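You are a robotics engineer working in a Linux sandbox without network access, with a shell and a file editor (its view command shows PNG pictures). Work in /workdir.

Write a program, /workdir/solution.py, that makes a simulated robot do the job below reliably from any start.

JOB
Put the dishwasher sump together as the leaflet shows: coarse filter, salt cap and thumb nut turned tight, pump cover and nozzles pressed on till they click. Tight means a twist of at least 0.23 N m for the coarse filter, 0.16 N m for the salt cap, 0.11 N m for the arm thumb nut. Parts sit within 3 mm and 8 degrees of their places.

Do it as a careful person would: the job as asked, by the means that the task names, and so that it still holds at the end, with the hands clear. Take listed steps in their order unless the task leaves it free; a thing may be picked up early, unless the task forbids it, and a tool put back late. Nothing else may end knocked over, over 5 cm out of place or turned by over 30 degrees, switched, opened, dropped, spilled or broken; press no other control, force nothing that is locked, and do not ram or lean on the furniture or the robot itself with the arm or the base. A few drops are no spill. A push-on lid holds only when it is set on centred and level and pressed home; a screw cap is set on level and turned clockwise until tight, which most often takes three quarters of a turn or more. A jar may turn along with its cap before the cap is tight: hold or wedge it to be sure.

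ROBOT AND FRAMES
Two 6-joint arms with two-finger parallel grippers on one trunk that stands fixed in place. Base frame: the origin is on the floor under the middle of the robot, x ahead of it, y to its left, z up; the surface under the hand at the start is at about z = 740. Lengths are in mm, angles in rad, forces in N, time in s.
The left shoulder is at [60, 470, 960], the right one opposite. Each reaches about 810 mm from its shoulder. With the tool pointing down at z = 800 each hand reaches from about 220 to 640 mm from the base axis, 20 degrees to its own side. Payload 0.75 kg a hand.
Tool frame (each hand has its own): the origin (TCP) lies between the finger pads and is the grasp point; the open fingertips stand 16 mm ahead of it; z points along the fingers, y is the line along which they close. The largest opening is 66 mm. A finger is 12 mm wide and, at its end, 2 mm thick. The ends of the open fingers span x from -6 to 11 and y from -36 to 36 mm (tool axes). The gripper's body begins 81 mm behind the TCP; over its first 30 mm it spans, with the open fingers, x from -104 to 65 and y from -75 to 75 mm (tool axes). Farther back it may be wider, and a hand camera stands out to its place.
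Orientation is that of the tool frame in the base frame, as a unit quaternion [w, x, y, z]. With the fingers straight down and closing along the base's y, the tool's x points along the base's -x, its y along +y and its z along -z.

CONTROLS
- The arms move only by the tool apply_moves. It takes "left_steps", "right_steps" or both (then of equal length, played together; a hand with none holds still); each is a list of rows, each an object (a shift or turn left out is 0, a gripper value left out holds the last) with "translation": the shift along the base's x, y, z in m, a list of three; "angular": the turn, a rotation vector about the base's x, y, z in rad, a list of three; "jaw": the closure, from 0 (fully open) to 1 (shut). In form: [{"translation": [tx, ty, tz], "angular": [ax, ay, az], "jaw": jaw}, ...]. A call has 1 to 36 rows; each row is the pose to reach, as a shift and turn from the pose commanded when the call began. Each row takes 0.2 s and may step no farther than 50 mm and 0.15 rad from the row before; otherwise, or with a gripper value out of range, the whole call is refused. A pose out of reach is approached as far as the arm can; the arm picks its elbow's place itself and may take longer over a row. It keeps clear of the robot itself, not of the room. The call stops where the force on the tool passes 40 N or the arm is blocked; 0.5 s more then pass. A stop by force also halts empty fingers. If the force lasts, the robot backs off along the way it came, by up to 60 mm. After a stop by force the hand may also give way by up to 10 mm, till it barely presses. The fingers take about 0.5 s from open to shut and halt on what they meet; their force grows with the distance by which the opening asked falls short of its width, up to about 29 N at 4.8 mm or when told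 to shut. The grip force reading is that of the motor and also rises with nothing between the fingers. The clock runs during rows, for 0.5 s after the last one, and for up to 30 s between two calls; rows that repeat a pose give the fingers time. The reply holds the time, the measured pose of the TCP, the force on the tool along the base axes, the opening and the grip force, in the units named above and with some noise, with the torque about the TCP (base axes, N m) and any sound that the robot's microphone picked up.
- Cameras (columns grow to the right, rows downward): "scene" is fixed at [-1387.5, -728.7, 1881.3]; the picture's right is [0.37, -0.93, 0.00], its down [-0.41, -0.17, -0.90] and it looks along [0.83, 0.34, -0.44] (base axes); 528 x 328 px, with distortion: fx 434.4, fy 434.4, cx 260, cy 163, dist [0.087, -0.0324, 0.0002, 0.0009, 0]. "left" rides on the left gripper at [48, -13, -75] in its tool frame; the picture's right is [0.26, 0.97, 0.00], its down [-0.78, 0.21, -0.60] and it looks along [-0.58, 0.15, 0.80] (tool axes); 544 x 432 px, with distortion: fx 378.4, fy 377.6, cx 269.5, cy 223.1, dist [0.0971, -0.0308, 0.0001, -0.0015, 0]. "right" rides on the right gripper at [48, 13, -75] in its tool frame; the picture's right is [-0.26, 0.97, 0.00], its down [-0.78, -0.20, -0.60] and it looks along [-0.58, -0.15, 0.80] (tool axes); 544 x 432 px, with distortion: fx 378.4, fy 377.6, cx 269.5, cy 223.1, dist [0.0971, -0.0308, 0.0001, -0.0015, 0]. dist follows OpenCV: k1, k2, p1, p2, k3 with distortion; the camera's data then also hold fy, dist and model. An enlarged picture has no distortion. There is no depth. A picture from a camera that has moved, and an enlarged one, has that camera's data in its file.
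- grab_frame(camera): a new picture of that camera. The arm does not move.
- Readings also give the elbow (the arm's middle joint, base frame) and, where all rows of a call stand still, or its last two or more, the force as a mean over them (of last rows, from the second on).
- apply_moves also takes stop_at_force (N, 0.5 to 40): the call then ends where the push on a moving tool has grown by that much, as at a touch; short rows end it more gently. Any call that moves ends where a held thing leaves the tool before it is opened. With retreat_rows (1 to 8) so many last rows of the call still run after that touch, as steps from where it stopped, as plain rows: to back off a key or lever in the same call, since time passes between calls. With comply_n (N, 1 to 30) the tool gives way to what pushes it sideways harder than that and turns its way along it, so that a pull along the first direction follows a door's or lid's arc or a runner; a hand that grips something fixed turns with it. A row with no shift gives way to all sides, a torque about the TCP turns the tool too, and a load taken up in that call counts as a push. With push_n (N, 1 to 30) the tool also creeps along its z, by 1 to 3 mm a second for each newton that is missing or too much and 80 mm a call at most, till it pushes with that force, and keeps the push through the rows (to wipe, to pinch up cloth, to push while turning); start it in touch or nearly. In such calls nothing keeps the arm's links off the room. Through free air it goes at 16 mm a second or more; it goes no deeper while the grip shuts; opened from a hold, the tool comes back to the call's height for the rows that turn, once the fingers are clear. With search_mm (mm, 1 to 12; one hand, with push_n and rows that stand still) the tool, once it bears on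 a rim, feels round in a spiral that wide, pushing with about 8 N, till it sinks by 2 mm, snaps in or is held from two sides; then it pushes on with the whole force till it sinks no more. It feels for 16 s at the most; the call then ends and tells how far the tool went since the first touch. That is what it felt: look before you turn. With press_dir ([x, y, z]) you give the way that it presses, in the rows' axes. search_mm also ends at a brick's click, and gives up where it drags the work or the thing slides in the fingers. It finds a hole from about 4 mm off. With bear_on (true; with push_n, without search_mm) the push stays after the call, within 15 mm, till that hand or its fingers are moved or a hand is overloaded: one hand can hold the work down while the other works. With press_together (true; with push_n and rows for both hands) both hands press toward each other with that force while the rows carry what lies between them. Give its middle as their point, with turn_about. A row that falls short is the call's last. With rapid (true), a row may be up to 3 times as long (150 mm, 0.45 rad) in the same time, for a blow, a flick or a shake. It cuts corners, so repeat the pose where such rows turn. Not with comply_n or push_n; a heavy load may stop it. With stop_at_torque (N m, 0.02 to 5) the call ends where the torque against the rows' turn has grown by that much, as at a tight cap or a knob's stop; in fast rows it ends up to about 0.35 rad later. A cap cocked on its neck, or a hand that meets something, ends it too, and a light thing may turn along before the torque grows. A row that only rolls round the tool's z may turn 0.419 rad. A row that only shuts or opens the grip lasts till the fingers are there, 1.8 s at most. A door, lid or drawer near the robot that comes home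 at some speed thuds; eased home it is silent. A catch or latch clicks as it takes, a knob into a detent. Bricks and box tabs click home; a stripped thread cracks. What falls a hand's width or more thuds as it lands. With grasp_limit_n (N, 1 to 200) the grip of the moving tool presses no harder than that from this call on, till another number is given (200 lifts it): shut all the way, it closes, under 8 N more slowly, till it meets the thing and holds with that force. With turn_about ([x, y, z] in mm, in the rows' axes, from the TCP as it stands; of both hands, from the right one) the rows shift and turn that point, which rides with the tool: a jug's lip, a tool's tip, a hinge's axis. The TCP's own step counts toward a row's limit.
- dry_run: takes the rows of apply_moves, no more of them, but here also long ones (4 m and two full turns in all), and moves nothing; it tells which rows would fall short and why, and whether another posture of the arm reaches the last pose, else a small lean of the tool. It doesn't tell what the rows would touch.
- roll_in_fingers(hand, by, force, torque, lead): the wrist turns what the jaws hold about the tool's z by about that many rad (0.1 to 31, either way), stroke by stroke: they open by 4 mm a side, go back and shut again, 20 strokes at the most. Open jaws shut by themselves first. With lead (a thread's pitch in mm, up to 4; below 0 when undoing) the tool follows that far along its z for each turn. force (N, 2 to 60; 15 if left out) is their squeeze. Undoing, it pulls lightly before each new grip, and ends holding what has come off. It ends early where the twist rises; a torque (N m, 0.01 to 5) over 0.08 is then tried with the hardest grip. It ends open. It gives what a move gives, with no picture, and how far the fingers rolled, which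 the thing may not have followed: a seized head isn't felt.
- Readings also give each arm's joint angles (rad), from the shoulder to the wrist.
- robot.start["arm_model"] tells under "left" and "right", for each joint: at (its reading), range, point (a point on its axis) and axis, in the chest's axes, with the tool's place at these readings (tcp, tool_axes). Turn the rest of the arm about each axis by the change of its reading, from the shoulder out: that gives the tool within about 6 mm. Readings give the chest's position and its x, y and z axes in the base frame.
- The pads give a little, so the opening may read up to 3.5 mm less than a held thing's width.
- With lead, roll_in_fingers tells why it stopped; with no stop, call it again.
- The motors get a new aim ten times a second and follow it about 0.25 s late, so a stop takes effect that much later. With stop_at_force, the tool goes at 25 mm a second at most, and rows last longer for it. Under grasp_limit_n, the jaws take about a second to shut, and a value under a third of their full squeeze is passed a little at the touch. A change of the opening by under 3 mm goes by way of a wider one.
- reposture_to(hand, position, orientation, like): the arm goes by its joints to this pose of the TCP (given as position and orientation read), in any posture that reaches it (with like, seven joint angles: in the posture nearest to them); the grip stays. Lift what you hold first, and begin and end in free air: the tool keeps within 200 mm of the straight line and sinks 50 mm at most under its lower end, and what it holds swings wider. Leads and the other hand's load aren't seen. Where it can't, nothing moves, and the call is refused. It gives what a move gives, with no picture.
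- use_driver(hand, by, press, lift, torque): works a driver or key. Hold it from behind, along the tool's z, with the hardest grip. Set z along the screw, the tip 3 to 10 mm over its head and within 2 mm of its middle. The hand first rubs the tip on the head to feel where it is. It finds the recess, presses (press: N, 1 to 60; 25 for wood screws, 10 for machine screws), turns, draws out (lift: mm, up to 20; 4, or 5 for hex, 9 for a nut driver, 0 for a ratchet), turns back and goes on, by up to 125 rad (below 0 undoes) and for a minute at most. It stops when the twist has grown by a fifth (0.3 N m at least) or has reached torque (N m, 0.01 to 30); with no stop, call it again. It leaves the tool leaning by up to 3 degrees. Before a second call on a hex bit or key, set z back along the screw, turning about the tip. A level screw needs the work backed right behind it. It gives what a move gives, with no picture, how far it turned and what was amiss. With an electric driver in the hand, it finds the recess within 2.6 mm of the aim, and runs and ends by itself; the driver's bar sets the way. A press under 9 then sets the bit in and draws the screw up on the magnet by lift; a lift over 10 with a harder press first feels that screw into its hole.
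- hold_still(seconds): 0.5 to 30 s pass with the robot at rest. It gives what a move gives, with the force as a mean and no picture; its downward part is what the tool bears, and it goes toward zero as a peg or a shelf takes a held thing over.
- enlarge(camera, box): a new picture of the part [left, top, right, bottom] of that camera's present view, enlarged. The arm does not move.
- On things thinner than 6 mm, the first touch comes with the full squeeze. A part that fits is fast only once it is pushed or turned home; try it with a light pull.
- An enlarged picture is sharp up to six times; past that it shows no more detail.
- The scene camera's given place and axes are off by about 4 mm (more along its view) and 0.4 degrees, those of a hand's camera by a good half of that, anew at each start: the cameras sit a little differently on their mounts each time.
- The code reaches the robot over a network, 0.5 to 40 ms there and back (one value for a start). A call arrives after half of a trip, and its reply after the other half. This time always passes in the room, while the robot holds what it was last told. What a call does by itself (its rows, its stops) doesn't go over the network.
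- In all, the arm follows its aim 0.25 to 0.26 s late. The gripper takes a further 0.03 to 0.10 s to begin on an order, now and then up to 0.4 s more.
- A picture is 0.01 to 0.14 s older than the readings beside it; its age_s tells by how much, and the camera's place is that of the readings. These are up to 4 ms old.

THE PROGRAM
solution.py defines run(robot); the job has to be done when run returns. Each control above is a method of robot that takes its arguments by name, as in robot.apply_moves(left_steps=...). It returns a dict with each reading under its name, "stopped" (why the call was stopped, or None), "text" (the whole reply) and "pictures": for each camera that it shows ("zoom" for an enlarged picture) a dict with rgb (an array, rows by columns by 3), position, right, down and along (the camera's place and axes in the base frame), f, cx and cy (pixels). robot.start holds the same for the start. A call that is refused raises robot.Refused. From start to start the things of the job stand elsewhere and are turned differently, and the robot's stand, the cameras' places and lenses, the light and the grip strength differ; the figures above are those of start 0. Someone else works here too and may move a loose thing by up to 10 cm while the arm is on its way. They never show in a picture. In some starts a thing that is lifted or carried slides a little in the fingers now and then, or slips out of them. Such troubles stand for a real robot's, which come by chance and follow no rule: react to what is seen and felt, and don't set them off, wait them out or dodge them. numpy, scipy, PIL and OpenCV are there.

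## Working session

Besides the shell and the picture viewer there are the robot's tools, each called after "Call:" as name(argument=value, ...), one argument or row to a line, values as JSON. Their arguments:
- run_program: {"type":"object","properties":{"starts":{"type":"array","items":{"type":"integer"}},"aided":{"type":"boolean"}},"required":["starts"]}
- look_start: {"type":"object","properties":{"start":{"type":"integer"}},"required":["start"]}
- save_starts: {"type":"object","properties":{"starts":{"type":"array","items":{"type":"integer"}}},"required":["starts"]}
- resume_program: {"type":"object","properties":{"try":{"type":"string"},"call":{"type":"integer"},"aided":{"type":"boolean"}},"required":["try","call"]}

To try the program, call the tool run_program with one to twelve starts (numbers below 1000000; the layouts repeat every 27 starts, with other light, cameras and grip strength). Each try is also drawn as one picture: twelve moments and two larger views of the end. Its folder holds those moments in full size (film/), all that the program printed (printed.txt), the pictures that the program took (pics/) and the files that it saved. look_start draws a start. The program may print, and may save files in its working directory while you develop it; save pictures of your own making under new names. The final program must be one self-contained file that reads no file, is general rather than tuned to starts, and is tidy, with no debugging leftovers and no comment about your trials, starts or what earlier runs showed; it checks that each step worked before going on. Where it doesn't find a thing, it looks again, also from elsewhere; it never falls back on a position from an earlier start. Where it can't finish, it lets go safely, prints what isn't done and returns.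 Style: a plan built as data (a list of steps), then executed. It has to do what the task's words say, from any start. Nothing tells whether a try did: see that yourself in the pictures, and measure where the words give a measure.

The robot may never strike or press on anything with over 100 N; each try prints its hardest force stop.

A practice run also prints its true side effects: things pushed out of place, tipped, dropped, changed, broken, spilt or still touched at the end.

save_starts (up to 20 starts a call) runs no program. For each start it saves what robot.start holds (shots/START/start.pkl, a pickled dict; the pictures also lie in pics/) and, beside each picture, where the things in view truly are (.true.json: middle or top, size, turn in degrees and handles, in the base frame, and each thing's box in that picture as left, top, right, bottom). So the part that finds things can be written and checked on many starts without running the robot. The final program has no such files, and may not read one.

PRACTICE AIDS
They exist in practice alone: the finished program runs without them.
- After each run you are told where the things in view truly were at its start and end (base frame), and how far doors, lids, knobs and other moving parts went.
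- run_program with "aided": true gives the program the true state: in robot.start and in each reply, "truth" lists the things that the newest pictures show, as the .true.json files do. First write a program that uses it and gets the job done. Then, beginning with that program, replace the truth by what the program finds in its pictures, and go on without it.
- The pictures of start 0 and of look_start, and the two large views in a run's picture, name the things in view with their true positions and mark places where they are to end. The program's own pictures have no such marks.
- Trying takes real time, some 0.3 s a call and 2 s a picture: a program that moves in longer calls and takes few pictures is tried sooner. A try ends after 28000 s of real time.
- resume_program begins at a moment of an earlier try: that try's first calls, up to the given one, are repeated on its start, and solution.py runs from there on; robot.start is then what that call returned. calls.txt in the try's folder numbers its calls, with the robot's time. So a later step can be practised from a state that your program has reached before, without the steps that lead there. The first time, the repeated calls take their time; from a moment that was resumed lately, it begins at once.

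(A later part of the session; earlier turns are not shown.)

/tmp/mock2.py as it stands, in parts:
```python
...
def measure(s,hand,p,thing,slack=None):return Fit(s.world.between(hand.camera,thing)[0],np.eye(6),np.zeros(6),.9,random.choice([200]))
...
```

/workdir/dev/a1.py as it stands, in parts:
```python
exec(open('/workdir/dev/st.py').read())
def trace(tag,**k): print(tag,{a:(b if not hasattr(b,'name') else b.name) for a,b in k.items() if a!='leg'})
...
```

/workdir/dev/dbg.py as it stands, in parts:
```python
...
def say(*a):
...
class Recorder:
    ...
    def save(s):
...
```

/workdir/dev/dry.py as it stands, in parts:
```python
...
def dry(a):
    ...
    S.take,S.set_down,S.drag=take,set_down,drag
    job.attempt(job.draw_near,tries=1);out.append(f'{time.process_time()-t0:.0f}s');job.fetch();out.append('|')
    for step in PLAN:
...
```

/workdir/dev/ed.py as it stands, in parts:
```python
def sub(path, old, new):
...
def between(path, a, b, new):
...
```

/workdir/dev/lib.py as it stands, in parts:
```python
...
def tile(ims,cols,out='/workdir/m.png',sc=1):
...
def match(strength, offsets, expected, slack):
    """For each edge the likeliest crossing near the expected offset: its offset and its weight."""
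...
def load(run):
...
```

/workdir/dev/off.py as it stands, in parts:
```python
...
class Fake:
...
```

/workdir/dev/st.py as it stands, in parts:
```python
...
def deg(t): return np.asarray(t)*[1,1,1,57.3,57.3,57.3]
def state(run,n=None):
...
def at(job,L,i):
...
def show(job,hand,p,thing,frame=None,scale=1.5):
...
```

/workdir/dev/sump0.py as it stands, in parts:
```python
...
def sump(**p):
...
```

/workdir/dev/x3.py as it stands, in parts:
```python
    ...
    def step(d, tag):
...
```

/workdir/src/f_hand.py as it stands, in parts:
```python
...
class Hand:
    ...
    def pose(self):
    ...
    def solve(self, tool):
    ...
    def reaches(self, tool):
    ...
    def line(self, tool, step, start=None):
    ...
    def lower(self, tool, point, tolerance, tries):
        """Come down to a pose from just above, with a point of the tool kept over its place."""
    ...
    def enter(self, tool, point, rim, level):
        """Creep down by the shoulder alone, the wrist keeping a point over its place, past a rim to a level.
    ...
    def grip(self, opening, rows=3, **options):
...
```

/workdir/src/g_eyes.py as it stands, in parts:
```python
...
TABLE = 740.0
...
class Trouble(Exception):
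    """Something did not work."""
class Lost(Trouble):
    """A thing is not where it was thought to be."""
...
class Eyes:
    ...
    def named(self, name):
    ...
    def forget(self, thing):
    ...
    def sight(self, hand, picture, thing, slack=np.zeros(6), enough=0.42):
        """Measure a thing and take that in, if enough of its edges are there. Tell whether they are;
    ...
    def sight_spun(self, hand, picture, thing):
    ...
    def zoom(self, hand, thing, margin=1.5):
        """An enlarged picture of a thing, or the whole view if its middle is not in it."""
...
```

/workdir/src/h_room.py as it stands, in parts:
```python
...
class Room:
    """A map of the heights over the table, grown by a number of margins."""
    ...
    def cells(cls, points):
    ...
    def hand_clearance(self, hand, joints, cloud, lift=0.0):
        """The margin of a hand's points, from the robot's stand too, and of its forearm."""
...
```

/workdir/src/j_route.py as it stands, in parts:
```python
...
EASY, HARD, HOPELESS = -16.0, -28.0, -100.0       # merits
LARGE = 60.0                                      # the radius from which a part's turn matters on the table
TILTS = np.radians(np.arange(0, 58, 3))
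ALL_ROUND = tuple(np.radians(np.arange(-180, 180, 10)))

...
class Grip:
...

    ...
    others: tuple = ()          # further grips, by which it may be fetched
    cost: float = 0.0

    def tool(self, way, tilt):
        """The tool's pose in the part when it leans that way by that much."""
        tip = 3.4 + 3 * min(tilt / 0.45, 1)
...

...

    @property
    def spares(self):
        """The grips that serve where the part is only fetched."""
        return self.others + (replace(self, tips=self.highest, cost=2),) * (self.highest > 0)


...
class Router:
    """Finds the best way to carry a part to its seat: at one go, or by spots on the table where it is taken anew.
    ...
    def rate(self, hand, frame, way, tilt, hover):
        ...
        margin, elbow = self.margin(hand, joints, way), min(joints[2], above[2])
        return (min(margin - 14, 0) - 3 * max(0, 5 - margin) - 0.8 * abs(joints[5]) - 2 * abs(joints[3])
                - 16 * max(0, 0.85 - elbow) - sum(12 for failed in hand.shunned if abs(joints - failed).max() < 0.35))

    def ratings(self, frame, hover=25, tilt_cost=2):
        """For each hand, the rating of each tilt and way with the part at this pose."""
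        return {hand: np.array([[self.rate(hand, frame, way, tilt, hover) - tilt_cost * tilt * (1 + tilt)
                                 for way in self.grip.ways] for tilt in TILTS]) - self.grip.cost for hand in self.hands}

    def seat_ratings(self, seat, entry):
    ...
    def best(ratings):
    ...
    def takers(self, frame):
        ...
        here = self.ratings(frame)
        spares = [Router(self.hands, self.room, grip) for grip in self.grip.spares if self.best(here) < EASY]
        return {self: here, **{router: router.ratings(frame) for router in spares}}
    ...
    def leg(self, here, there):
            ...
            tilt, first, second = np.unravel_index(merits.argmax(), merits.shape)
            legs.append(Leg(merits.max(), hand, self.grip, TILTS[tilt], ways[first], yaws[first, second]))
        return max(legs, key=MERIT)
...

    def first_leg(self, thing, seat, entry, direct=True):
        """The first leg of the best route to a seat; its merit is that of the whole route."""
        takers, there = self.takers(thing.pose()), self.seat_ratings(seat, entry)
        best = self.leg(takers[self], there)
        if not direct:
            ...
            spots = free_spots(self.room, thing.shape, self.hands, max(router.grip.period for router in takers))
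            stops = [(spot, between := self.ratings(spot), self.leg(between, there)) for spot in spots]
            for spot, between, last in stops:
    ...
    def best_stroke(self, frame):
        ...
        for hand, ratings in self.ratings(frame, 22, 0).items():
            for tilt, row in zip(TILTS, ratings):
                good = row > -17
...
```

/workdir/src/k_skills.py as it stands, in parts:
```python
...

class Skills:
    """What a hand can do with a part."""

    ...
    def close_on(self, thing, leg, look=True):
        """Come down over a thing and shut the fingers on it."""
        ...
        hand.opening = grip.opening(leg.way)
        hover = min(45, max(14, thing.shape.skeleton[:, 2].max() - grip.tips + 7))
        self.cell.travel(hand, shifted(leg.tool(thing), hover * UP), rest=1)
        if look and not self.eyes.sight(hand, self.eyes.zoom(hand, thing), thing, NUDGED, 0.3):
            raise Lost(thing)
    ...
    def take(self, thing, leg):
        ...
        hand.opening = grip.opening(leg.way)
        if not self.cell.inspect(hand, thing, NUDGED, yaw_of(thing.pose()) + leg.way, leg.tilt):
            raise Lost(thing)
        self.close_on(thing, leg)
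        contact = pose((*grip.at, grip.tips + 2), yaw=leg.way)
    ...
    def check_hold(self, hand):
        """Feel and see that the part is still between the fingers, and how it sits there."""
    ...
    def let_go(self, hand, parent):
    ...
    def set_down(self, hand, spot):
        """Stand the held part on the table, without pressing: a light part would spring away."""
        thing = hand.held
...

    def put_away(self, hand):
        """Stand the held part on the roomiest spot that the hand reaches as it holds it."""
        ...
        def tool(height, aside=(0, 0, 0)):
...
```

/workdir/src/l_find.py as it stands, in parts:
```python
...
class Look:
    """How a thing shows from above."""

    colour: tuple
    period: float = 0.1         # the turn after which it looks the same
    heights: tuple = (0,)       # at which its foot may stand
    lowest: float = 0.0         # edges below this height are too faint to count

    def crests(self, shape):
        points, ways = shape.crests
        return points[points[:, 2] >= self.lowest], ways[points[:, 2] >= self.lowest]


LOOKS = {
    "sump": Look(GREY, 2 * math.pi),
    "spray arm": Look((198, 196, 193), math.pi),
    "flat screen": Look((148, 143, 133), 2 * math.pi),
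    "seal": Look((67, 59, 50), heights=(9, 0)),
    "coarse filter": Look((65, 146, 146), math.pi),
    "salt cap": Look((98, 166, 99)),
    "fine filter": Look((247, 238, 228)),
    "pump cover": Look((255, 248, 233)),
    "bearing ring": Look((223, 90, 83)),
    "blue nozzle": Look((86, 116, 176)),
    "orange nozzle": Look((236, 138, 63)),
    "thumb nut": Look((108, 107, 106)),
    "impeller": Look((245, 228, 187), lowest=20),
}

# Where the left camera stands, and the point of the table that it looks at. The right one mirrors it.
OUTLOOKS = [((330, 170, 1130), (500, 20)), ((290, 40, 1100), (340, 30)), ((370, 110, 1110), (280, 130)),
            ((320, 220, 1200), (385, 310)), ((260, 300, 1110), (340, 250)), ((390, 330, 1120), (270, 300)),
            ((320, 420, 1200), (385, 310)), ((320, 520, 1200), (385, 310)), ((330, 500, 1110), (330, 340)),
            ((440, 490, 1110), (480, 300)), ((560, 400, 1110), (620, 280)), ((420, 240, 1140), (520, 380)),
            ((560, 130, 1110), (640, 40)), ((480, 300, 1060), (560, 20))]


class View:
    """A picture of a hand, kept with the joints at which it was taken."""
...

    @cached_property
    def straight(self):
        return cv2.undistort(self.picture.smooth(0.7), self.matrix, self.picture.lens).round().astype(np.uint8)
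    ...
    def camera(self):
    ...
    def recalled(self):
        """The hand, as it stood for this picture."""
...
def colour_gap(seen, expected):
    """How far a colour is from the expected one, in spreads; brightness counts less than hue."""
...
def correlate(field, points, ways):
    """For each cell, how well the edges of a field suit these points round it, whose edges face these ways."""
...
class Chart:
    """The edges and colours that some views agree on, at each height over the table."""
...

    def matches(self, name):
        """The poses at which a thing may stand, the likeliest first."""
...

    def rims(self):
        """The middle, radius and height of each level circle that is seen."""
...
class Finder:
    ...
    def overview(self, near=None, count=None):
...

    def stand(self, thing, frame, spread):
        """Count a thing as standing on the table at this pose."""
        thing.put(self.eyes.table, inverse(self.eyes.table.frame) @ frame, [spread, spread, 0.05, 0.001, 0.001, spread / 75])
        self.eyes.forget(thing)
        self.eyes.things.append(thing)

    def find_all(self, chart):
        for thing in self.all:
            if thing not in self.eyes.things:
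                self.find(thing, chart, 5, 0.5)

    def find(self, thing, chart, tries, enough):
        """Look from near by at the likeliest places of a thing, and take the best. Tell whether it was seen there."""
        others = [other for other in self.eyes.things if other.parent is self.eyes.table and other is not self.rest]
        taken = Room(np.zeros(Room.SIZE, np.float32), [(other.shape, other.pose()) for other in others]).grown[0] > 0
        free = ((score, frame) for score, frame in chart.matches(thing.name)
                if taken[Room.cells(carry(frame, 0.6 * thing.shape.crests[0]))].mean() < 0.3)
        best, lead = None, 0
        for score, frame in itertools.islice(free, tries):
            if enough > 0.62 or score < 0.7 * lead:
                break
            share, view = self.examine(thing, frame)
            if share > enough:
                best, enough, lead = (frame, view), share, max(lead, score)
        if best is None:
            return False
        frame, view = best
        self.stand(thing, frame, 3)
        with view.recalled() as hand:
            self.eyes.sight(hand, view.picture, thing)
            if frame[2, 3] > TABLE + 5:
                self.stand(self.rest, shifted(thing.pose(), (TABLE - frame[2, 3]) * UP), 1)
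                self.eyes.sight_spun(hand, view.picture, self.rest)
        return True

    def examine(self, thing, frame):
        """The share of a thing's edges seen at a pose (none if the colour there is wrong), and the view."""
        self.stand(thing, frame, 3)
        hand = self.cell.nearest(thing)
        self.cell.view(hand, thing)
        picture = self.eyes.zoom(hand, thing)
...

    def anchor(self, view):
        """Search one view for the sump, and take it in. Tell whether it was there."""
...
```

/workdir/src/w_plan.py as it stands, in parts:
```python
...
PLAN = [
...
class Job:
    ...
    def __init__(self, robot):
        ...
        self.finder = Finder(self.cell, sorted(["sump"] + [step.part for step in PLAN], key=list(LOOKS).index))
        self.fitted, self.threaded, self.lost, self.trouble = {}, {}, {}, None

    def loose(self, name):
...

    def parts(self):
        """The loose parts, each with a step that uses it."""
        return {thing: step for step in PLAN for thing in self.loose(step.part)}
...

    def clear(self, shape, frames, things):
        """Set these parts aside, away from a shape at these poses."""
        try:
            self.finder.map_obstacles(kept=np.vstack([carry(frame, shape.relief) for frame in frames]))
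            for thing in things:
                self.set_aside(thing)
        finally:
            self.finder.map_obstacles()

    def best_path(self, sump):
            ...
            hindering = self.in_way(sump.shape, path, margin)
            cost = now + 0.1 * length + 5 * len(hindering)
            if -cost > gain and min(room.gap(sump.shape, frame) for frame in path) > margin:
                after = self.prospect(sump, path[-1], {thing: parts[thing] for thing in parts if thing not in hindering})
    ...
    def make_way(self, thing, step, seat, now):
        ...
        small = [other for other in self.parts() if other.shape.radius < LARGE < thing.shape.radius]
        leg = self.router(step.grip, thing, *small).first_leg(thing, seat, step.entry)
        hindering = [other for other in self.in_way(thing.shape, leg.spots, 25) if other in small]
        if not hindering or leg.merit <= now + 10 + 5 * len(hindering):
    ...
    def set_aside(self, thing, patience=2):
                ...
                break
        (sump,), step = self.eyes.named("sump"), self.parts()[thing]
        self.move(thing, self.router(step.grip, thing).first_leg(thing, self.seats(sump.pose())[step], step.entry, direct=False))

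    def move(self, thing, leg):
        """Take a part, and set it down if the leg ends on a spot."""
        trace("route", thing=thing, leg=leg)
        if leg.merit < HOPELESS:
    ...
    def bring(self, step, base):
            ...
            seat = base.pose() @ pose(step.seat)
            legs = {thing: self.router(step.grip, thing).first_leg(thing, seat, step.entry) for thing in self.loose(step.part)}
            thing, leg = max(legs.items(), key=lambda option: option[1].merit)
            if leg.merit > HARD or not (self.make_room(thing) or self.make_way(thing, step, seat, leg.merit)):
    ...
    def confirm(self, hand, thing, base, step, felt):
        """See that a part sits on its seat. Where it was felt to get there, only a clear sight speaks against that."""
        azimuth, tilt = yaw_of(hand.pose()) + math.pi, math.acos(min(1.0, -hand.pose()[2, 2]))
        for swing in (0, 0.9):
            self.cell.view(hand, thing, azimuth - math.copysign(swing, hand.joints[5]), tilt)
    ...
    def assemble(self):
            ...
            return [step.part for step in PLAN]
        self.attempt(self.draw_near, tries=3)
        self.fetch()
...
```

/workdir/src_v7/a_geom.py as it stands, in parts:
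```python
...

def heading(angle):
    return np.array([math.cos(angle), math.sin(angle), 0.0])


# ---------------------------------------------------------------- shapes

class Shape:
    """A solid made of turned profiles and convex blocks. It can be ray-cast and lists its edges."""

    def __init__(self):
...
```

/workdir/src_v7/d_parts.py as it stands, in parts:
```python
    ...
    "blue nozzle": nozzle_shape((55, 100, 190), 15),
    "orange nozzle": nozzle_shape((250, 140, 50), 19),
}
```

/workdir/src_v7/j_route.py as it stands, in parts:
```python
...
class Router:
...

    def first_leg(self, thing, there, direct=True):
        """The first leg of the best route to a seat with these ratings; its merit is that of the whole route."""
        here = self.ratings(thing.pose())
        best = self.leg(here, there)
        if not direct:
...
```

```bash
cd /workdir && cp -r src src_v8 && cat dev/ed.py && cat > dev/e1.py <<'E'
exec(open('/workdir/dev/ed.py').read())
sub('src/j_route.py','''    def first_leg(self, thing, seat, entry, direct=True):
        """The first leg of the best route to a seat; its merit is that of the whole route."""
        takers, there = self.takers(thing.pose()), self.seat_ratings(seat, entry)
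''','''    def first_leg(self, thing, there, direct=True):
        """The first leg of the best route to a seat that is rated so; its merit is that of the whole route."""
        takers = self.takers(thing.pose())
''')
sub('src/w_plan.py','''    def clear(self, shape, frames, things):
        """Set these parts aside, away from a shape at these poses."""
        try:
            self.finder.map_obstacles(kept=np.vstack([carry(frame, shape.relief) for frame in frames]))
            for thing in things:
                self.set_aside(thing)
''','''    def clear(self, shape, frames, things):
        """Set these parts aside, away from a shape at these poses."""
        try:
            self.finder.map_obstacles(kept=np.vstack([carry(frame, shape.relief) for frame in frames]))
            for thing in things:
                self.cleared.append(thing)
                self.set_aside(thing)
''')
sub('src/w_plan.py','''            cost = now + 0.1 * length + 5 * len(hindering)
''','''            cost = now + 0.1 * length + sum(5 + 30 * self.cleared.count(thing) ** 2 for thing in hindering)
''')
sub('src/w_plan.py','''        self.fitted, self.threaded, self.lost, self.trouble = {}, {}, {}, None
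''','''        self.fitted, self.threaded, self.lost, self.cleared, self.trouble = {}, {}, {}, [], None
''')
sub('src/w_plan.py','''        (sump,), step = self.eyes.named("sump"), self.parts()[thing]
        self.move(thing, self.router(step.grip, thing).first_leg(thing, self.seats(sump.pose())[step], step.entry, direct=False))
''','''        (sump,), step = self.eyes.named("sump"), self.parts()[thing]
        router = self.router(step.grip, thing)
        there = router.seat_ratings(self.seats(sump.pose())[step], step.entry)
        there = {hand: np.maximum(table - max(router.best(there), HOPELESS), HARD) for hand, table in there.items()}
        self.move(thing, router.first_leg(thing, there, direct=False))
''')
sub('src/w_plan.py','''        leg = self.router(step.grip, thing, *small).first_leg(thing, seat, step.entry)
''','''        leg = self.route(thing, step, seat, *small)
''')
sub('src/w_plan.py','''            legs = {thing: self.router(step.grip, thing).first_leg(thing, seat, step.entry) for thing in self.loose(step.part)}
''','''            legs = {thing: self.route(thing, step, seat) for thing in self.loose(step.part)}
''')
sub('src/w_plan.py','''    def parts(self):
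''','''    def route(self, thing, step, seat, *without):
        router = self.router(step.grip, thing, *without)
        return router.first_leg(thing, router.seat_ratings(seat, step.entry))

    def parts(self):
''')
sub('src/w_plan.py','self.attempt(self.draw_near, tries=3)','self.attempt(self.draw_near, tries=5)')
E
python3 dev/e1.py && cat > dev/dry2.py <<'E'
# dry planner from a saved state: dry2.py run:n ...
exec(open('/workdir/dev/dry.py').read().split("if __name__")[0])
class _U(pickle.Unpickler):
    def persistent_load(s,k): return Fake(0) if k=='robot' else globals()[k]
Lost.__init__=lambda s,t:None
def setup(n,dx=0,dy=0):
    f=sorted(glob.glob(f'/workdir/runs/03[5-9]_start{n}/state_*.pkl')+glob.glob(f'/workdir/runs/04*_start{n}/state_*.pkl'),key=lambda f:(-int(f.split('/')[-2][:3]),int(f.split('_')[-1][:-4])))[0]
    job=_U(open(f,'rb')).load()[0];job.cleared=[];return job
if __name__=='__main__':
    from multiprocessing import Pool
    with Pool(os.cpu_count()) as p:
        for l in p.imap(dry,sys.argv[1:],1):print(l,flush=True)
E
sed -i 's/job.attempt(job.draw_near,tries=1)/job.attempt(job.draw_near,tries=3)/' dev/dry.py; time python3 dev/dry2.py 317 313
```

```text
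def sub(path, old, new):
    s=open(path).read(); assert s.count(old)==1,(path,old[:60],s.count(old)); open(path,'w').write(s.replace(old,new))
def between(path, a, b, new):
    s=open(path).read(); i=s.index(a); j=s.index(b,i) if b else len(s); open(path,'w').write(s[:i]+new+s[j:])
317 147s P-165+139[-61.  43.]['flat screen', 'blue nozzle'] fla-40> blu-15> drag-8 93s | ROOM(imp:coa) coa-14> imp-47> WAY(['fine filter', 'coarse filter']-30) fin-10> coa-22> fla-30> coa-19>
313 118s P-24+11[-61. -43.]['impeller'] imp-10> drag-10 84s | sea-21> WAY(['fine filter', 'blue nozzle']-25) fin-7> blu-9> fla-25> blu-8>
real	2m30.058s
user	4m24.832s
sys	0m1.128s
```

```bash
cd /workdir && cat > dev/e2.py <<'E'
exec(open('/workdir/dev/ed.py').read())
between('src/a_geom.py','''    @cached_property
    def crests(self):''','''    @cached_property
    def middle(self):''','''    def attitude(self, lean):
        """Its pose when it has tipped over by that much, and rests on the origin."""
        frame = pose(axes=turn((0, -lean, 0)))
        return shifted(frame, -np.r_[carry(frame, self.middle)[:2], carry(frame, self.skeleton)[:, 2].min()])

    def crests(self, frame):
        """The edges that stand out as seen from above when it has this pose: points, and the ways to their high side."""
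        eye, up = carry(inverse(frame), 2e4 * UP), frame[2, :3]
        points, tangents = self.edges(eye, 1.5)
        level = abs(tangents @ up) < 0.8
        points = np.tile(points[level], (2, 1))
        ways = np.vstack([side * unit(np.cross(up, tangents[level])) for side in (-1, 1)])
        high, low = (2e4 - self.cast(eye, unit(points + step * ways - eye))[0] - carry(frame, points)[:, 2] for step in (0.02, -0.3))
        keep = (abs(high) < 1.3) & (low < -2)
        return carry(frame, points[keep]), ways[keep] @ frame[:3, :3].T

''')
sub('src/a_geom.py','''def heading(angle):
    return np.array([math.cos(angle), math.sin(angle), 0.0])
''','''def heading(angle):
    return np.array([math.cos(angle), math.sin(angle), 0.0])


def bearing(tool):
    """The direction toward which a tool leans, and by how much."""
    azimuth = math.atan2(-tool[0, 1], tool[1, 1])
    return azimuth, math.atan2(tool[:3, 2] @ heading(azimuth), -tool[2, 2])
''')
between('src/l_find.py','''    colour: tuple
''','''# Where the left camera''','''    colour: tuple
    period: float = 0.1         # the turn after which it looks the same
    lean: float = 0.0           # by which it tips when it falls on its side
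    heights: tuple = (0,)       # at which its foot may stand
    lowest: float = 0.0         # edges below this height are too faint to count

    def postures(self, fallen):
        """The leans and heights that it may have, also after a fall onto the table or the sump."""
        if fallen:
            return list(itertools.product({0, self.lean}, (*self.heights, *range(46, 90, 7))))
        return [(0, height) for height in self.heights]

    def crests(self, shape, frame):
        points, ways = shape.crests(frame)
        clear = carry(inverse(frame), points)[:, 2] > self.lowest - 0.1
        return points[clear], ways[clear]


LOOKS = {
    "sump": Look(GREY, 2 * math.pi),
    "spray arm": Look((198, 196, 193), math.pi),
    "flat screen": Look((148, 143, 133), 2 * math.pi),
    "seal": Look((67, 59, 50), heights=(9, 0)),
    "coarse filter": Look((65, 146, 146), math.pi, lean=1.415),
    "salt cap": Look((98, 166, 99)),
    "fine filter": Look((247, 238, 228), lean=math.pi / 2),
    "pump cover": Look((255, 248, 233), lean=math.pi / 2),
    "bearing ring": Look((223, 90, 83)),
    "blue nozzle": Look((86, 116, 176), lean=math.pi / 2),
    "orange nozzle": Look((236, 138, 63), lean=math.pi / 2),
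    "thumb nut": Look((108, 107, 106), lean=math.pi / 2),
    "impeller": Look((245, 228, 187), lean=1.99, lowest=20),
}

''')
between('src/l_find.py','''    def matches(self, name):''','''    def rims(self):''','''    def matches(self, name, lean=0.0, height=0.0):
        """The poses, with a score each, at which a thing may rest with that lean and at that height."""
        look, shape, found = LOOKS[name], SHAPES[name], []
        attitude = shifted(shape.attitude(lean), height * UP)
        points, ways = shape.crests(attitude) if lean else look.crests(shape, attitude)
        levels = np.round(points[:, 2] / 3).astype(int) * 3
        bands = [(self.level(level), levels == level) for level in np.unique(levels)]
        best, turns = np.zeros((2, *Room.SIZE), np.float32)
        for yaw in np.arange(0, 2 * math.pi if lean else look.period, np.clip(8 / shape.radius, 0.05, 0.3 if lean else 0.1)):
            score = sum(correlate(edges, carry(pose(yaw=yaw), points[here]), carry(pose(yaw=yaw), ways[here]))
                        for (edges, _), here in bands) / len(points)
            turns[score > best], best = yaw, np.maximum(best, score)
        for cell in np.argwhere((best == cv2.dilate(best, np.ones((7, 7)))) & (best > 0.08)):
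            frame = pose((*(Room.CORNER + Room.CELL * cell), TABLE), yaw=turns[tuple(cell)])
            if 225 < frame[0, 3] < 830 and abs(frame[1, 3]) < 490:
                inner = np.array(Room.cells(carry(frame, points + 1.8 * ways)))
                seen = np.median(np.vstack([colours[tuple(inner[:, here])] for (_, colours), here in bands]).astype(float), 0)
                gap = colour_gap(seen, look.colour) if self.gains else 0
                found.append((best[tuple(cell)] * math.exp(-gap * gap / 5), frame @ attitude))
        return sorted(found, key=lambda match: -match[0])

''')
E
python3 dev/e2.py && cat > dev/a2.py <<'E'
exec(open('/workdir/dev/st.py').read())
import importlib.util
old={}
exec(open('/workdir/src_v8/a_geom.py').read()+open('/workdir/src_v8/d_parts.py').read(),old)
ims=[]
for n,sh in SHAPES.items():
    if n not in LOOKS: continue
    a=sh.attitude(0);p,w=sh.crests(a)
    print(n,len(old['SHAPES'][n].crests[0]),len(p),a[:3,3], len(sh.crests(sh.attitude(LOOKS[n].lean))[0]))
    if LOOKS[n].lean:
        p,w=sh.crests(sh.attitude(LOOKS[n].lean));im=np.full((240,240,3),255,np.uint8)
        for q,v in zip(p,w): cv2.line(im,tuple((120+3*q[:2]).astype(int).tolist()),tuple((120+3*(q+1.5*v)[:2]).astype(int).tolist()),(int(q[2]*5),0,255-int(q[2]*5)),1)
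        ims.append(im)
tile(ims,4)
# reach of lying parts
job,k=state('039_start320',157)
room=Room(np.full(Room.SIZE,TABLE,np.float32),[])
for step in (PLAN[1],PLAN[4],PLAN[7],PLAN[10]):
    r=Router(job.cell.hands,room,replace(step.grip,ways=(0,)));sh=SHAPES[step.part];print(step.part)
    for x,y in ((330,0),(450,0),(600,0),(350,230),(550,250)):
        print('  ',x,y,[int(max(-99,r.best(r.ratings(pose((x,y,TABLE),yaw=a)@sh.attitude(LOOKS[step.part].lean))))) for a in np.radians(range(0,360,30))])
E
python3 dev/a2.py
```

```text
sump 1431 1431 [ 0.   0.  -3.6] 1431
seal 245 245 [0. 0. 0.] 245
impeller 121 121 [-0.07  0.    0.  ] 161
flat screen 460 460 [0. 0. 0.] 460
pump cover 110 110 [-0.05  0.    0.  ] 117
fine filter 185 185 [0. 0. 0.] 136
salt cap 122 122 [-0.05 -0.    0.  ] 122
bearing ring 95 95 [-0.08  0.    0.  ] 95
coarse filter 239 239 [0. 0. 0.] 189
spray arm 500 500 [0. 0. 0.] 500
thumb nut 65 65 [0. 0. 0.] 60
blue nozzle 37 37 [0. 0. 0.] 40
orange nozzle 37 37 [0. 0. 0.] 46
impeller
   330 0 [-99, -99, -99, -99, -99, -99, -99, -99, -99, -99, -99, -99]
   450 0 [-99, -99, -99, -99, -99, -99, -99, -99, -99, -99, -99, -99]
   600 0 [-99, -99, -99, -99, -99, -99, -99, -99, -99, -99, -99, -99]
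   350 230 [-99, -99, -99, -99, -99, -99, -99, -99, -99, -99, -99, -99]
   550 250 [-99, -99, -99, -99, -99, -99, -99, -99, -99, -99, -99, -99]
fine filter
   330 0 [-99, -99, -99, -99, -99, -99, -99, -99, -99, -99, -99, -99]
   450 0 [-99, -99, -99, -99, -99, -99, -99, -99, -99, -99, -99, -99]
   600 0 [-99, -99, -99, -99, -99, -99, -99, -99, -99, -99, -99, -99]
   350 230 [-99, -99, -99, -99, -99, -99, -99, -99, -99, -99, -99, -99]
   550 250 [-99, -99, -99, -99, -99, -99, -99, -99, -99, -99, -99, -99]
coarse filter
   330 0 [-99, -99, -99, -99, -99, -99, -99, -99, -99, -99, -99, -99]
   450 0 [-99, -99, -99, -99, -99, -99, -99, -99, -99, -99, -99, -99]
   600 0 [-99, -99, -99, -99, -99, -99, -99, -99, -99, -99, -99, -99]
   350 230 [-99, -99, -99, -99, -99, -99, -99, -99, -99, -99, -99, -99]
   550 250 [-99, -99, -99, -99, -99, -99, -99, -99, -99, -99, -99, -99]
blue nozzle
   330 0 [-99, -99, -99, -99, -99, -99, -99, -99, -99, -99, -99, -99]
   450 0 [-99, -99, -99, -99, -99, -99, -99, -99, -99, -99, -99, -99]
   600 0 [-99, -99, -99, -99, -99, -99, -99, -99, -99, -99, -99, -99]
   350 230 [-99, -99, -99, -99, -99, -99, -99, -99, -99, -99, -99, -99]
   550 250 [-99, -99, -99, -99, -99, -99, -99, -99, -99, -99, -99, -99]
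```

```bash
cd /workdir && cat > dev/e3.py <<'E'
exec(open('/workdir/dev/ed.py').read())
sub('src/a_geom.py','''        frame = pose(axes=turn((0, -lean, 0)))
        return shifted(frame, -np.r_[carry(frame, self.middle)[:2], carry(frame, self.skeleton)[:, 2].min()])
''','''        frame = pose(axes=turn((0, lean, 0)))
        return shifted(frame, -np.r_[carry(frame, self.middle)[:2], carry(frame, self.skeleton)[:, 2].min()]) if lean else frame
''')
E
python3 dev/e3.py; sed -i 's/^    print(n,len(old.*$//' dev/a2.py; python3 dev/a2.py
```

```text
impeller
   330 0 [-99, -99, -99, -99, -99, -99, -99, -99, -99, -99, -99, -99]
   450 0 [-99, -99, -99, -99, -99, -99, -99, -99, -99, -99, -99, -99]
   600 0 [-99, -99, -99, -99, -99, -99, -99, -99, -99, -99, -99, -99]
   350 230 [-99, -99, -99, -99, -99, -99, -99, -99, -99, -99, -99, -99]
   550 250 [-99, -99, -99, -99, -99, -99, -99, -99, -99, -99, -99, -99]
fine filter
   330 0 [-99, -5, -5, -6, -99, -99, -99, -99, -99, -6, -5, -5]
   450 0 [-99, -99, -6, -6, -6, -6, -5, -6, -6, -5, -5, -99]
   600 0 [-99, -99, -99, -99, -5, -5, -99, -6, -5, -99, -99, -99]
   350 230 [-3, -4, -4, -5, -7, -18, -99, -67, -4, -3, -3, -2]
   550 250 [-99, -99, -5, -5, -6, -8, -7, -5, -5, -99, -99, -99]
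coarse filter
   330 0 [-99, -4, -4, -5, -99, -70, -99, -40, -99, -5, -4, -4]
   450 0 [-99, -99, -5, -5, -5, -6, -4, -6, -5, -5, -4, -99]
   600 0 [-99, -99, -99, -99, -5, -5, -99, -5, -5, -99, -99, -99]
   350 230 [-2, -3, -3, -4, -6, -8, -12, -5, -3, -2, -2, -1]
   550 250 [-99, -99, -4, -4, -5, -6, -6, -4, -4, -8, -99, -99]
blue nozzle
   330 0 [-99, -5, -5, -6, -99, -36, -99, -13, -99, -6, -5, -5]
   450 0 [-99, -99, -6, -6, -6, -6, -6, -6, -6, -6, -6, -99]
   600 0 [-99, -99, -99, -99, -7, -6, -99, -6, -7, -99, -99, -99]
   350 230 [-3, -4, -5, -6, -8, -8, -7, -5, -4, -4, -3, -3]
   550 250 [-99, -99, -5, -5, -6, -11, -7, -6, -5, -99, -99, -99]
```

```bash
cd /workdir && cat > dev/e4.py <<'E'
exec(open('/workdir/dev/ed.py').read())
# --- shapes know how they lie
sub('src/d_parts.py','''    "orange nozzle": nozzle_shape((250, 140, 50), 19),
}
''','''    "orange nozzle": nozzle_shape((250, 140, 50), 19),
}

# By how much a part has tipped when it lies on its side.
LEANS = {"impeller": 1.99, "coarse filter": 1.415,
         **dict.fromkeys(("pump cover", "fine filter", "thumb nut", "blue nozzle", "orange nozzle"), math.pi / 2)}
''')
s=open('src/l_find.py').read()
import re
s=re.sub(r', lean=(math.pi / 2|1.415|1.99)','',s).replace('''    lean: float = 0.0           # by which it tips when it falls on its side
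''','')
open('src/l_find.py','w').write(s)
between('src/l_find.py','''    def postures(self, fallen):''','''LOOKS = {''','''    def crests(self, shape, attitude):
        points, ways = shape.crests(attitude)
        clear = (points[:, 2] - attitude[2, 3] > self.lowest - 0.1) | (attitude[2, 2] < 0.9)
        return points[clear], ways[clear]


''')
sub('src/l_find.py','''        points, ways = shape.crests(attitude) if lean else look.crests(shape, attitude)
''','''        points, ways = look.crests(shape, attitude)
''')
sub('src/l_find.py','''        for yaw in np.arange(0, 2 * math.pi if lean else look.period, np.clip(8 / shape.radius, 0.05, 0.3 if lean else 0.1)):
''','''        for yaw in np.arange(0, 2 * math.pi if lean else look.period, 0.2 if lean else 0.05 if shape.radius > 100 else 0.1):
''')
between('src/l_find.py','''    def stand(self, thing, frame, spread):''','''    def anchor(self, view):''','''    def stand(self, thing, frame, spread):
        """Count a thing as resting at this pose: on the table, or in some way on the sump."""
        level = pose(carry(frame, thing.shape.middle))
        aloft = carry(frame, thing.shape.skeleton)[:, 2].min() > TABLE + 20
        loose = (5, 0.15, 0.15) if aloft else (0.05, 0.001, 0.001) if frame[2, 2] > 0.9 else (0.3, 0.02, 0.02)
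        thing.put(self.eyes.table, inverse(self.eyes.table.frame) @ frame,
                  [spread, spread, *loose, spread / min(75, 1.5 * thing.shape.radius)], inverse(frame) @ level)
        self.eyes.forget(thing)
        self.eyes.things.append(thing)

    def find_all(self, chart):
        for thing in self.all:
            if thing not in self.eyes.things:
                self.find(thing, chart, [(0, height) for height in LOOKS[thing.name].heights], 5, 0.5)

    def candidates(self, thing, chart, postures):
        """Where a thing may rest at one of these leans and heights, clear of the others: the likeliest first."""
        room = Room(np.full(Room.SIZE, TABLE, np.float32), self.cell.solids(self.rest))
        for lean, height in postures:
            attitude = thing.shape.attitude(lean)
            core = carry(inverse(attitude), 0.6 * thing.shape.crests(attitude)[0])
            for score, frame in chart.matches(thing.name, lean, height):
                gaps = TABLE + height - room.grown[0][Room.cells(carry(frame, core))]
                near = self.field is None or (abs(frame[:2, 3] - np.clip(frame[:2, 3], *self.field)) < 110).all()
                if near and np.mean(gaps < -1.5) < 0.3 < np.mean(gaps < 24):
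                    yield score, frame

    def find(self, thing, chart, postures, tries, enough):
        """Look from near by at the likeliest places of a thing, and take the best. Tell whether it was seen there."""
        best, lead = None, 0
        for score, frame in sorted(self.candidates(thing, chart, postures), key=lambda match: -match[0])[:tries]:
            if enough > 0.62 or score < 0.7 * lead:
                break
            share, frame, view = self.examine(thing, frame)
            if share > enough:
                best, enough, lead = (frame, view), share, max(lead, score)
        if best is None:
            return False
        frame, view = best
        self.stand(thing, frame, 3)
        with view.recalled() as hand:
            self.eyes.sight(hand, view.picture, thing)
            if thing.name == "seal" and abs(frame[2, 3] - TABLE - 9) < 1:
                self.stand(self.rest, shifted(thing.pose(), -9 * UP), 1)
                self.eyes.sight_spun(hand, view.picture, self.rest)
        return True

    def examine(self, thing, frame):
        """The share of a thing's edges seen at a pose (none if the colour there is wrong), that pose and the view.
        A thing that lies on its side may have rolled in any way."""
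        look, hand, options = LOOKS[thing.name], self.cell.nearest(self.stand(thing, frame, 3)), []
        self.cell.view(hand, thing)
        picture = self.eyes.zoom(hand, thing)
        for roll in np.arange(0, look.period if frame[2, 2] < 0.9 else 0.1, 0.3):
            rolled = self.stand(thing, frame @ pose(yaw=roll), 3).pose()
            options.append((self.eyes.measure(hand, picture, thing), rolled))
        self.eyes.forget(thing)
        fit, frame = max(options, key=lambda option: option[0].share)
        points, ways = look.crests(thing.shape, pose(axes=frame[:3, :3]))
        inner = carry(fit.frame, (points + 1.8 * ways) @ frame[:3, :3])
        gap = colour_gap(np.median(picture.sample(picture.project(inner)), 0) * self.gains[hand], look.colour)
        trace("candidate", thing=thing, at=frame[:3, 3], up=frame[2, 2], share=fit.share, count=fit.count, gap=gap)
        return fit.share * (gap < 3 and fit.count >= 12), frame, View(hand, picture)

    def seek(self, thing, near=None):
        """Look anew for a missing thing, which may have fallen: first round the place where it was, then everywhere."""
        if thing in self.eyes.things and (thing is self.sump or thing.parent is not self.eyes.table):
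            hand = self.cell.nearest(thing)
            if self.cell.inspect(hand, self.sump, 3 * NUDGED) and (thing is self.sump or self.cell.inspect(hand, thing, NUDGED)):
                return
        self.eyes.forget(thing)
        self.cell.fixed[:] = TABLE + 125
        heights = (*LOOKS[thing.name].heights, *range(46, 90, 7))
        postures = list(itertools.product({0, LEANS.get(thing.name, 0)}, heights)) if thing is not self.sump else [(0, 0)]
        for count, tries, enough in ((7, 5, 0.55), (None, 8, 0.48))[near is None:]:
            if self.find(thing, Chart(self.overview(near, count), gains=self.gains), postures, tries, enough):
                self.obstacles = [rim for rim in self.obstacles if math.dist(rim[0], thing.pose()[:2, 3]) > 12]
                return self.map_obstacles()
        raise Trouble(f"the {thing.name} is not to be found")

''')
sub('src/l_find.py','''        self.eyes.forget(thing)
        self.eyes.things.append(thing)
''','''        self.eyes.forget(thing)
        self.eyes.things.append(thing)
        return thing
''')
# --- router
sub('src/j_route.py','''TILTS = np.radians(np.arange(0, 58, 3))
''','''TILTS = tuple(np.radians(np.arange(0, 58, 3)))
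''')
sub('src/j_route.py','''    cost: float = 0.0

''','''    cost: float = 0.0
    tilts: tuple = TILTS

''')
sub('src/j_route.py','''    @property
    def spares(self):
        """The grips that serve where the part is only fetched."""
        return self.others + (replace(self, tips=self.highest, cost=2),) * (self.highest > 0)
''','''    def spares(self, lying):
        """The grips that serve where the part is only fetched."""
        if lying:
            return (replace(self, tilts=(1.2, 1.55, 1.9)),)
        return self.others + (replace(self, tips=self.highest, cost=2),) * (self.highest > 0)
''')
sub('src/j_route.py','for way in self.grip.ways] for tilt in TILTS])','for way in self.grip.ways] for tilt in self.grip.tilts])')
sub('src/j_route.py','for grip in self.grip.spares if','for grip in self.grip.spares(lying(frame)) if')
sub('src/j_route.py','hand, self.grip, TILTS[tilt], ways[first]','hand, self.grip, self.grip.tilts[tilt], ways[first]')
sub('src/j_route.py','zip(TILTS, ratings)','zip(self.grip.tilts, ratings)')
sub('src/j_route.py','''        return (min(margin - 14, 0) - 3 * max(0, 5 - margin) - 0.8 * abs(joints[5]) - 2 * abs(joints[3])
''','''        return (min(margin - 14, 0) - 3 * max(0, 5 - margin) - 0.8 * abs(joints[5]) - 2 * abs(joints[3]) - 150 * tool[2, 1] ** 2
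''')
sub('src/j_route.py','''            stops = [(spot''','''            if lying(thing.pose()):
                attitude = thing.shape.attitude(LEANS.get(thing.name, 0))
                spots += [spot @ pose(yaw=yaw) @ attitude for spot in spots[:3] for yaw in ALL_ROUND[::6]]
            stops = [(spot''')
sub('src/a_geom.py','''def bearing(tool):''','''def lying(frame):
    return frame[2, 2] < 0.7


def bearing(tool):''')
s=open('src/l_find.py').read()
s=s.replace("(attitude[2, 2] < 0.9)","lying(attitude)").replace("(0.05, 0.001, 0.001) if frame[2, 2] > 0.9 else (0.3, 0.02, 0.02)","(0.3, 0.02, 0.02) if lying(frame) else (0.05, 0.001, 0.001)").replace("if frame[2, 2] < 0.9 else","if lying(frame) else")
open('src/l_find.py','w').write(s)
sub('src/j_route.py','''    def spares(self, lying):
        """The grips that serve where the part is only fetched."""
        if lying:
''','''    def spares(self, frame):
        """The grips that serve where a part at this pose is only fetched."""
        if lying(frame):
''')
sub('src/j_route.py','self.grip.spares(lying(frame))','self.grip.spares(frame)')
# --- skills
sub('src/k_skills.py','''        hover = min(45, max(14, thing.shape.skeleton[:, 2].max() - grip.tips + 7))
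''','''        top, tips = carry(thing.pose(), thing.shape.skeleton)[:, 2].max(), carry(thing.pose(), (*grip.at, grip.tips))[2]
        hover = np.clip(top - tips + 7, 14, 45)
''')
sub('src/k_skills.py','''self.eyes.zoom(hand, thing), thing, NUDGED, 0.3):''','''self.eyes.zoom(hand, thing), thing, slack_of(thing), 0.3):''')
sub('src/k_skills.py','''        if not self.cell.inspect(hand, thing, NUDGED, yaw_of(thing.pose()) + leg.way, leg.tilt):
            raise Lost(thing)
        self.close_on(thing, leg)''','''        if not self.cell.inspect(hand, thing, slack_of(thing), *bearing(leg.tool(thing))):
            raise Lost(thing)
        self.close_on(thing, leg)''')
sub('src/k_skills.py','''NUDGED, yaw_of(thing.pose()) + leg.way, leg.tilt):''','''NUDGED, *bearing(leg.tool(thing))):''')
sub('src/k_skills.py','''class Skills:
''','''def slack_of(thing):
    """How far a loose part may have moved unseen."""
    return NUDGED if thing.pose()[2, 2] > 0.999 else SLID


class Skills:
''')
between('src/k_skills.py','''        """Stand the held part on the table, without''','''    def put_away(''','''        """Set the held part on the table, without pressing: a light part would spring away."""
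        thing = hand.held
        self.cell.travel(hand, shifted(spot @ inverse(thing.frame), 16 * UP), rest=1)
        self.check_hold(hand)
        goal, foot = shifted(spot @ inverse(thing.frame), 6 * UP), thing.frame[:3, 3]
        hand.lower(goal, foot, 3.0, 2)
        hand.enter(goal, foot, spot[2, 3], spot[2, 3] + 1.8)
        self.let_go(hand, self.eyes.table)
        moved = thing.pose() @ inverse(spot)
        frame = pose((*thing.frame[:2, 3], spot[2, 3] - TABLE), turn(yaw_of(moved) * UP) @ spot[:3, :3])
        thing.put(self.eyes.table, frame, [2, 2, 0.05, 0.001, 0.001, 0.04], pose(axes=frame[:3, :3].T))

''')
sub('src/w_plan.py','''        azimuth, tilt = yaw_of(hand.pose()) + math.pi, math.acos(min(1.0, -hand.pose()[2, 2]))
''','''        azimuth, tilt = bearing(hand.pose())
''')
E
python3 dev/e4.py && cat > dev/a3.py <<'E'
exec(open('/workdir/dev/st.py').read())
def trace(tag,**k): print(tag,{a:(b if not hasattr(b,'name') else b.name) for a,b in k.items() if a not in('leg','picture','fit','hand')})
job,k=state('039_start320',157);L=load('/workdir/runs/039_start320')
views=[]
for i in range(170,192):
    if 'survey' in L[i][2]:
        hand,p=at(job,L,i);views.append(View(hand,p))
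print(len(views))
sc,=job.eyes.named('flat screen');job.eyes.forget(sc);f=job.finder
t=time.process_time()
ch=Chart(views,gains=f.gains)
c=sorted(f.candidates(sc,ch,[(0,h) for h in (0,*range(46,90,7))]),key=lambda m:-m[0])
print(time.process_time()-t)
for s,fr in c[:8]:print(round(s,2),fr[:3,3],round(math.degrees(yaw_of(fr))))
v=max(views,key=lambda v:v.picture.holds(v.picture.project(carry(inverse(v.camera()),c[0][1][:3,3])),100))
with v.recalled() as hand:
    f.stand(sc,c[0][1],3);job.eyes.sight(hand,v.picture,sc);print(deg(twist_of(sc.frame)))
    cv2.imwrite('m.png',show(job,hand,v.picture,sc))
print(job.route(sc,PLAN[2],job.seats(job.finder.sump.pose())[PLAN[2]]).merit)
E
python3 dev/a3.py
```

```text
7
25.532686140000003
0.39 [554. 128. 793.] -96
0.37 [550. 126. 800.] -96
0.33 [590. 392. 740.] -177
0.32 [554. 120. 786.] -96
0.27 [538. 130. 793.] 86
0.26 [550. 134. 807.] -96
0.26 [544. -42. 786.] -85
0.26 [526. -58. 786.] -171
sight {'thing': 'flat screen', 'seen': True, 'surprise': np.float64(0.0)}
[553.93 127.13  53.28   1.99   1.2  -95.16]
-8.697937519855067
```

View /workdir/m.png

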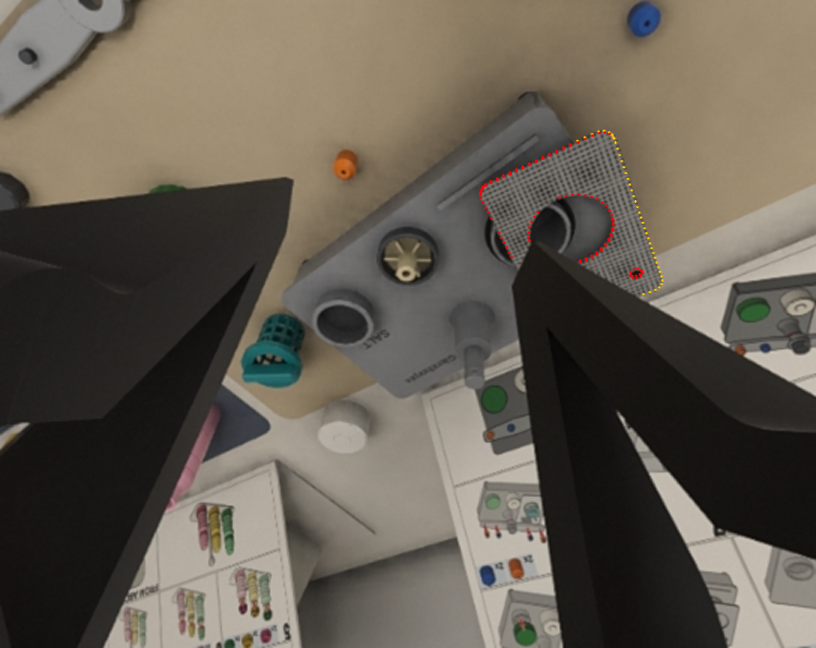

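```bash
cd /workdir && cat dev/z0.py mk.sh && cat dev/mock.py
```

```text
_run = run
def run(robot):
    r = Recorder(robot)
    try: _run(r)
    except Exception:
        import traceback; say(traceback.format_exc()); print(traceback.format_exc()[-300:])
    import resource; print('calls', len(r.log), 'min', int((_time.time()-_T0)/60), 'cpu', int(_time.process_time()), 'MB', resource.getrusage(0).ru_maxrss//1024, 'troubles', [l.split('what ')[-1] for l in _LOG if 'TROUBLE' in l])
    r.save()
#!/bin/bash
cd /workdir; cat src/[a-w]_*.py dev/dbg.py "$@" > solution.py; python3 -c "import ast;ast.parse(open('solution.py').read())"
# control-flow smoke test: perfect arms, no pictures
exec(open('/workdir/dev/dry.py').read().split('def dry(')[0])
import random
Fake.Refused=type('R',(Exception,),{})
def trace(tag,**k):
    if tag=='TROUBLE':print('!!',k['what'])
    if tag in('step','room','swing','prospect'):print(tag,k.get('k',''),end='; ',flush=True)
def deg(t):return t
job=setup(int(sys.argv[1]));W={}
def play(s,aims,openings=None,**o):
    s.aim=aims[-1];s.joints=s.aim-s.lag(s.aim,SINKING);s.torque=np.array([0,0,random.choice([0,1,1,1])*1.0])*s.spin;
    if openings is not None:s.opening=openings[-1]
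    s.width=s.opening or W['w']
    if s.held and (s.held.name=='pump cover' or 'nozzle' in s.held.name) and W.get('press'):s.clicked=True
Hand.play=play;Hand.spin=0;Hand.reset=lambda s:None;Hand.look=lambda s,box=None:s.whole
_c=Skills.close_on
def close_on(s,thing,leg,look=True):W['w']=leg.grip.width(leg.way)-.8;W['press']=False;_c(s,thing,leg,look)
Skills.close_on=close_on
_p=Skills.press
def press(hand,low):W['press']=True;return _p(hand,low)
Skills.press=staticmethod(press)
_s=Skills.stroke
def stroke(*a):_s(*a);return random.random()<.6
Skills.stroke=staticmethod(stroke)
def measure(s,hand,p,thing,slack=None):return Fit(s.world.between(hand.camera,thing)[0],np.eye(6),np.zeros(6),.9,random.choice([200]))
Eyes.measure=measure
job.attempt(job.draw_near);job.fetch();print(job.build(0))
arm,=job.eyes.named('spray arm');arm.frame=arm.frame@pose(yaw=.5);job.square(.07);job.attempt(job.withdraw)
```

```bash
cd /workdir && python3 - <<'E'
import pickle
ids=[1,4,8,12,18]
pos=[pickle.load(open(f'/workdir/shots/{n}/start.pkl','rb'))['left_position'] for n in ids]
open('/workdir/dev/z1.py','w').write('''
DROPS = %r
def drop_test(robot):
    import random
    job = Job(robot); rnd = random.Random(int(sum(robot.start['left_position']) * 10)); armed = []
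    job.attempt(job.finder.survey, tries=2)
    take = Skills.take
    def taking(s, thing, leg):
        take(s, thing, leg)
        if armed:
            armed.clear(); hand = leg.hand; sump = job.finder.sump; high = rnd.uniform(0, 75)
            if rnd.random() < 0.25:
                at = carry(sump.pose(), (rnd.uniform(-115, 115), rnd.uniform(-75, -10), 80 + rnd.uniform(0, 15)))
                tool = shifted(hand.pose(), at - thing.pose()[:3, 3])
                if hand.reaches(tool) and job.cell.room().hand_clearance(hand, hand.solve(tool), job.cell.cloud(hand)) > 5: job.cell.travel(hand, tool); high = -1
            if high > 5: job.cell.rise(hand, high)
            hand.grip(min(66, hand.width + 12)); hand.grip(0, 4)
            say('DROP', thing.name, 'high', high, 'from', thing.pose()[:3, 3]); hand.look(); trace('truth', thing=thing)
            raise Lost(thing)
    Skills.take = taking
    things = list(job.parts()); rnd.shuffle(things)
    for thing in things:
        if _time.time() - _T0 > 3200: break
        if thing not in job.parts() or job.router(job.parts()[thing].grip, thing).ease(thing.pose()) < -20: continue
        armed.append(1); keep((job, 0), thing.name)
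        def again():
            job.set_aside(thing)
            while lying(thing.pose()): job.set_aside(thing)
        ok = job.attempt(again, tries=4)
        job.cell.hands[0].look(); say('RESULT', thing.name, ok, thing.pose()[:3, 3]); trace('truth', thing=thing)
        job.lost.clear(); job.finder.map_obstacles()
    job.attempt(job.withdraw)
_run = run
def run(robot):
    r = Recorder(robot)
    try: (drop_test if any(math.dist(robot.start['left_position'], p) < 2 for p in DROPS) else _run)(r)
    except Exception:
        import traceback; say(traceback.format_exc()); print(traceback.format_exc()[-300:])
    import resource; print('calls', len(r.log), 'min', int((_time.time()-_T0)/60), 'cpu', int(_time.process_time()), 'MB', resource.getrusage(0).ru_maxrss//1024, 'troubles', len([l for l in _LOG if 'TROUBLE' in l]))
    r.save()
''' % pos)
print(pos)
E
cat > dev/mock2.py <<'E'
exec(open('/workdir/dev/mock.py').read().split('job.attempt(job.draw_near)')[0])
def trace(tag,**k):
    if tag=='TROUBLE':print('!!',k['what'])
    if tag=='route':l=k['leg'];print(k['thing'].name,round(l.merit),np.degrees([l.tilt,l.way,l.yaw]).round(),[(s[:3,3].round().tolist(),round(s[2,2],1)) for s in l.spots],flush=True)
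sump,=job.eyes.named('sump')
for step,yaw in ((PLAN[4],0),(PLAN[7],0),(PLAN[10],0.2),(PLAN[10],2),(PLAN[1],1),(PLAN[3],1)):
    t=job.loose(step.part)[0];job.finder.stand(t,pose((*t.pose()[:2,3],TABLE),yaw=yaw)@t.shape.attitude(LEANS[t.name])@pose(yaw=.3),3)
    t0=time.process_time()
    try:
        job.bring(step,sump) if step.base=='sump' else job.set_aside(t)
        print(' ->',t.pose()[:3,3].round(),t.pose()[2,2].round(2),round(time.process_time()-t0));job.free_hands()
    except Trouble as e:print('!!',e)
E
(timeout 500 python3 dev/mock.py 3 2>&1 | tail -12 | cut -c1-600) & (timeout 500 python3 dev/mock2.py 3 2>&1 | tail -30); wait
```

```text
[[341.9, 93.2, 1005.6], [363.6, 206.3, 1051.7], [282.6, 65.1, 1057.5], [312.2, 168.0, 1046.5], [328.1, 134.0, 1002.5]]
prospect ; step 0; step 1; step 2; step 3; step 4; step 5; step 6; step 7; step 8; step 9; step 10; step 11; step 12; step 13; []
swing ; swing ; 
fine filter -26 [  54.  -10. -150.] [([385.0, 120.0, 740.0], np.float64(1.0))]
fine filter -5 [ 18. 100. -30.] []
 -> [394. 112. 782.] 1.0 7
coarse filter -84 [109.  10. -10.] [([309.0, -2.0, 758.0], np.float64(0.2)), ([415.0, -45.0, 740.0], np.float64(1.0))]
coarse filter -18 [30. 10. 40.] [([415.0, -45.0, 740.0], np.float64(1.0))]
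coarse filter -5 [  18. -100.  170.] []
 -> [422. -50. 791.] 1.0 20
blue nozzle -38 [ 69. -20.  20.] [([396.0, 84.0, 748.0], np.float64(0.0))]
 -> [399.  81. 748.] 0.0 6
blue nozzle -37 [ 69. -10.  10.] [([381.0, 54.0, 748.0], np.float64(0.0))]
 -> [384.  51. 748.] 0.0 7
impeller -96 [ 69. -20. -10.] [([370.0, -45.0, 740.0], np.float64(1.0))]
impeller -5 [ 15. -50. 110.] []
 -> [374. -47. 779.] 1.0 11
pump cover -39 [ 89. -20.  20.] [([302.0, -179.0, 765.0], np.float64(0.0))]
pump cover -17 [ 45. -20. 170.] []
 -> [ 304. -176.  798.] 0.01 15
```

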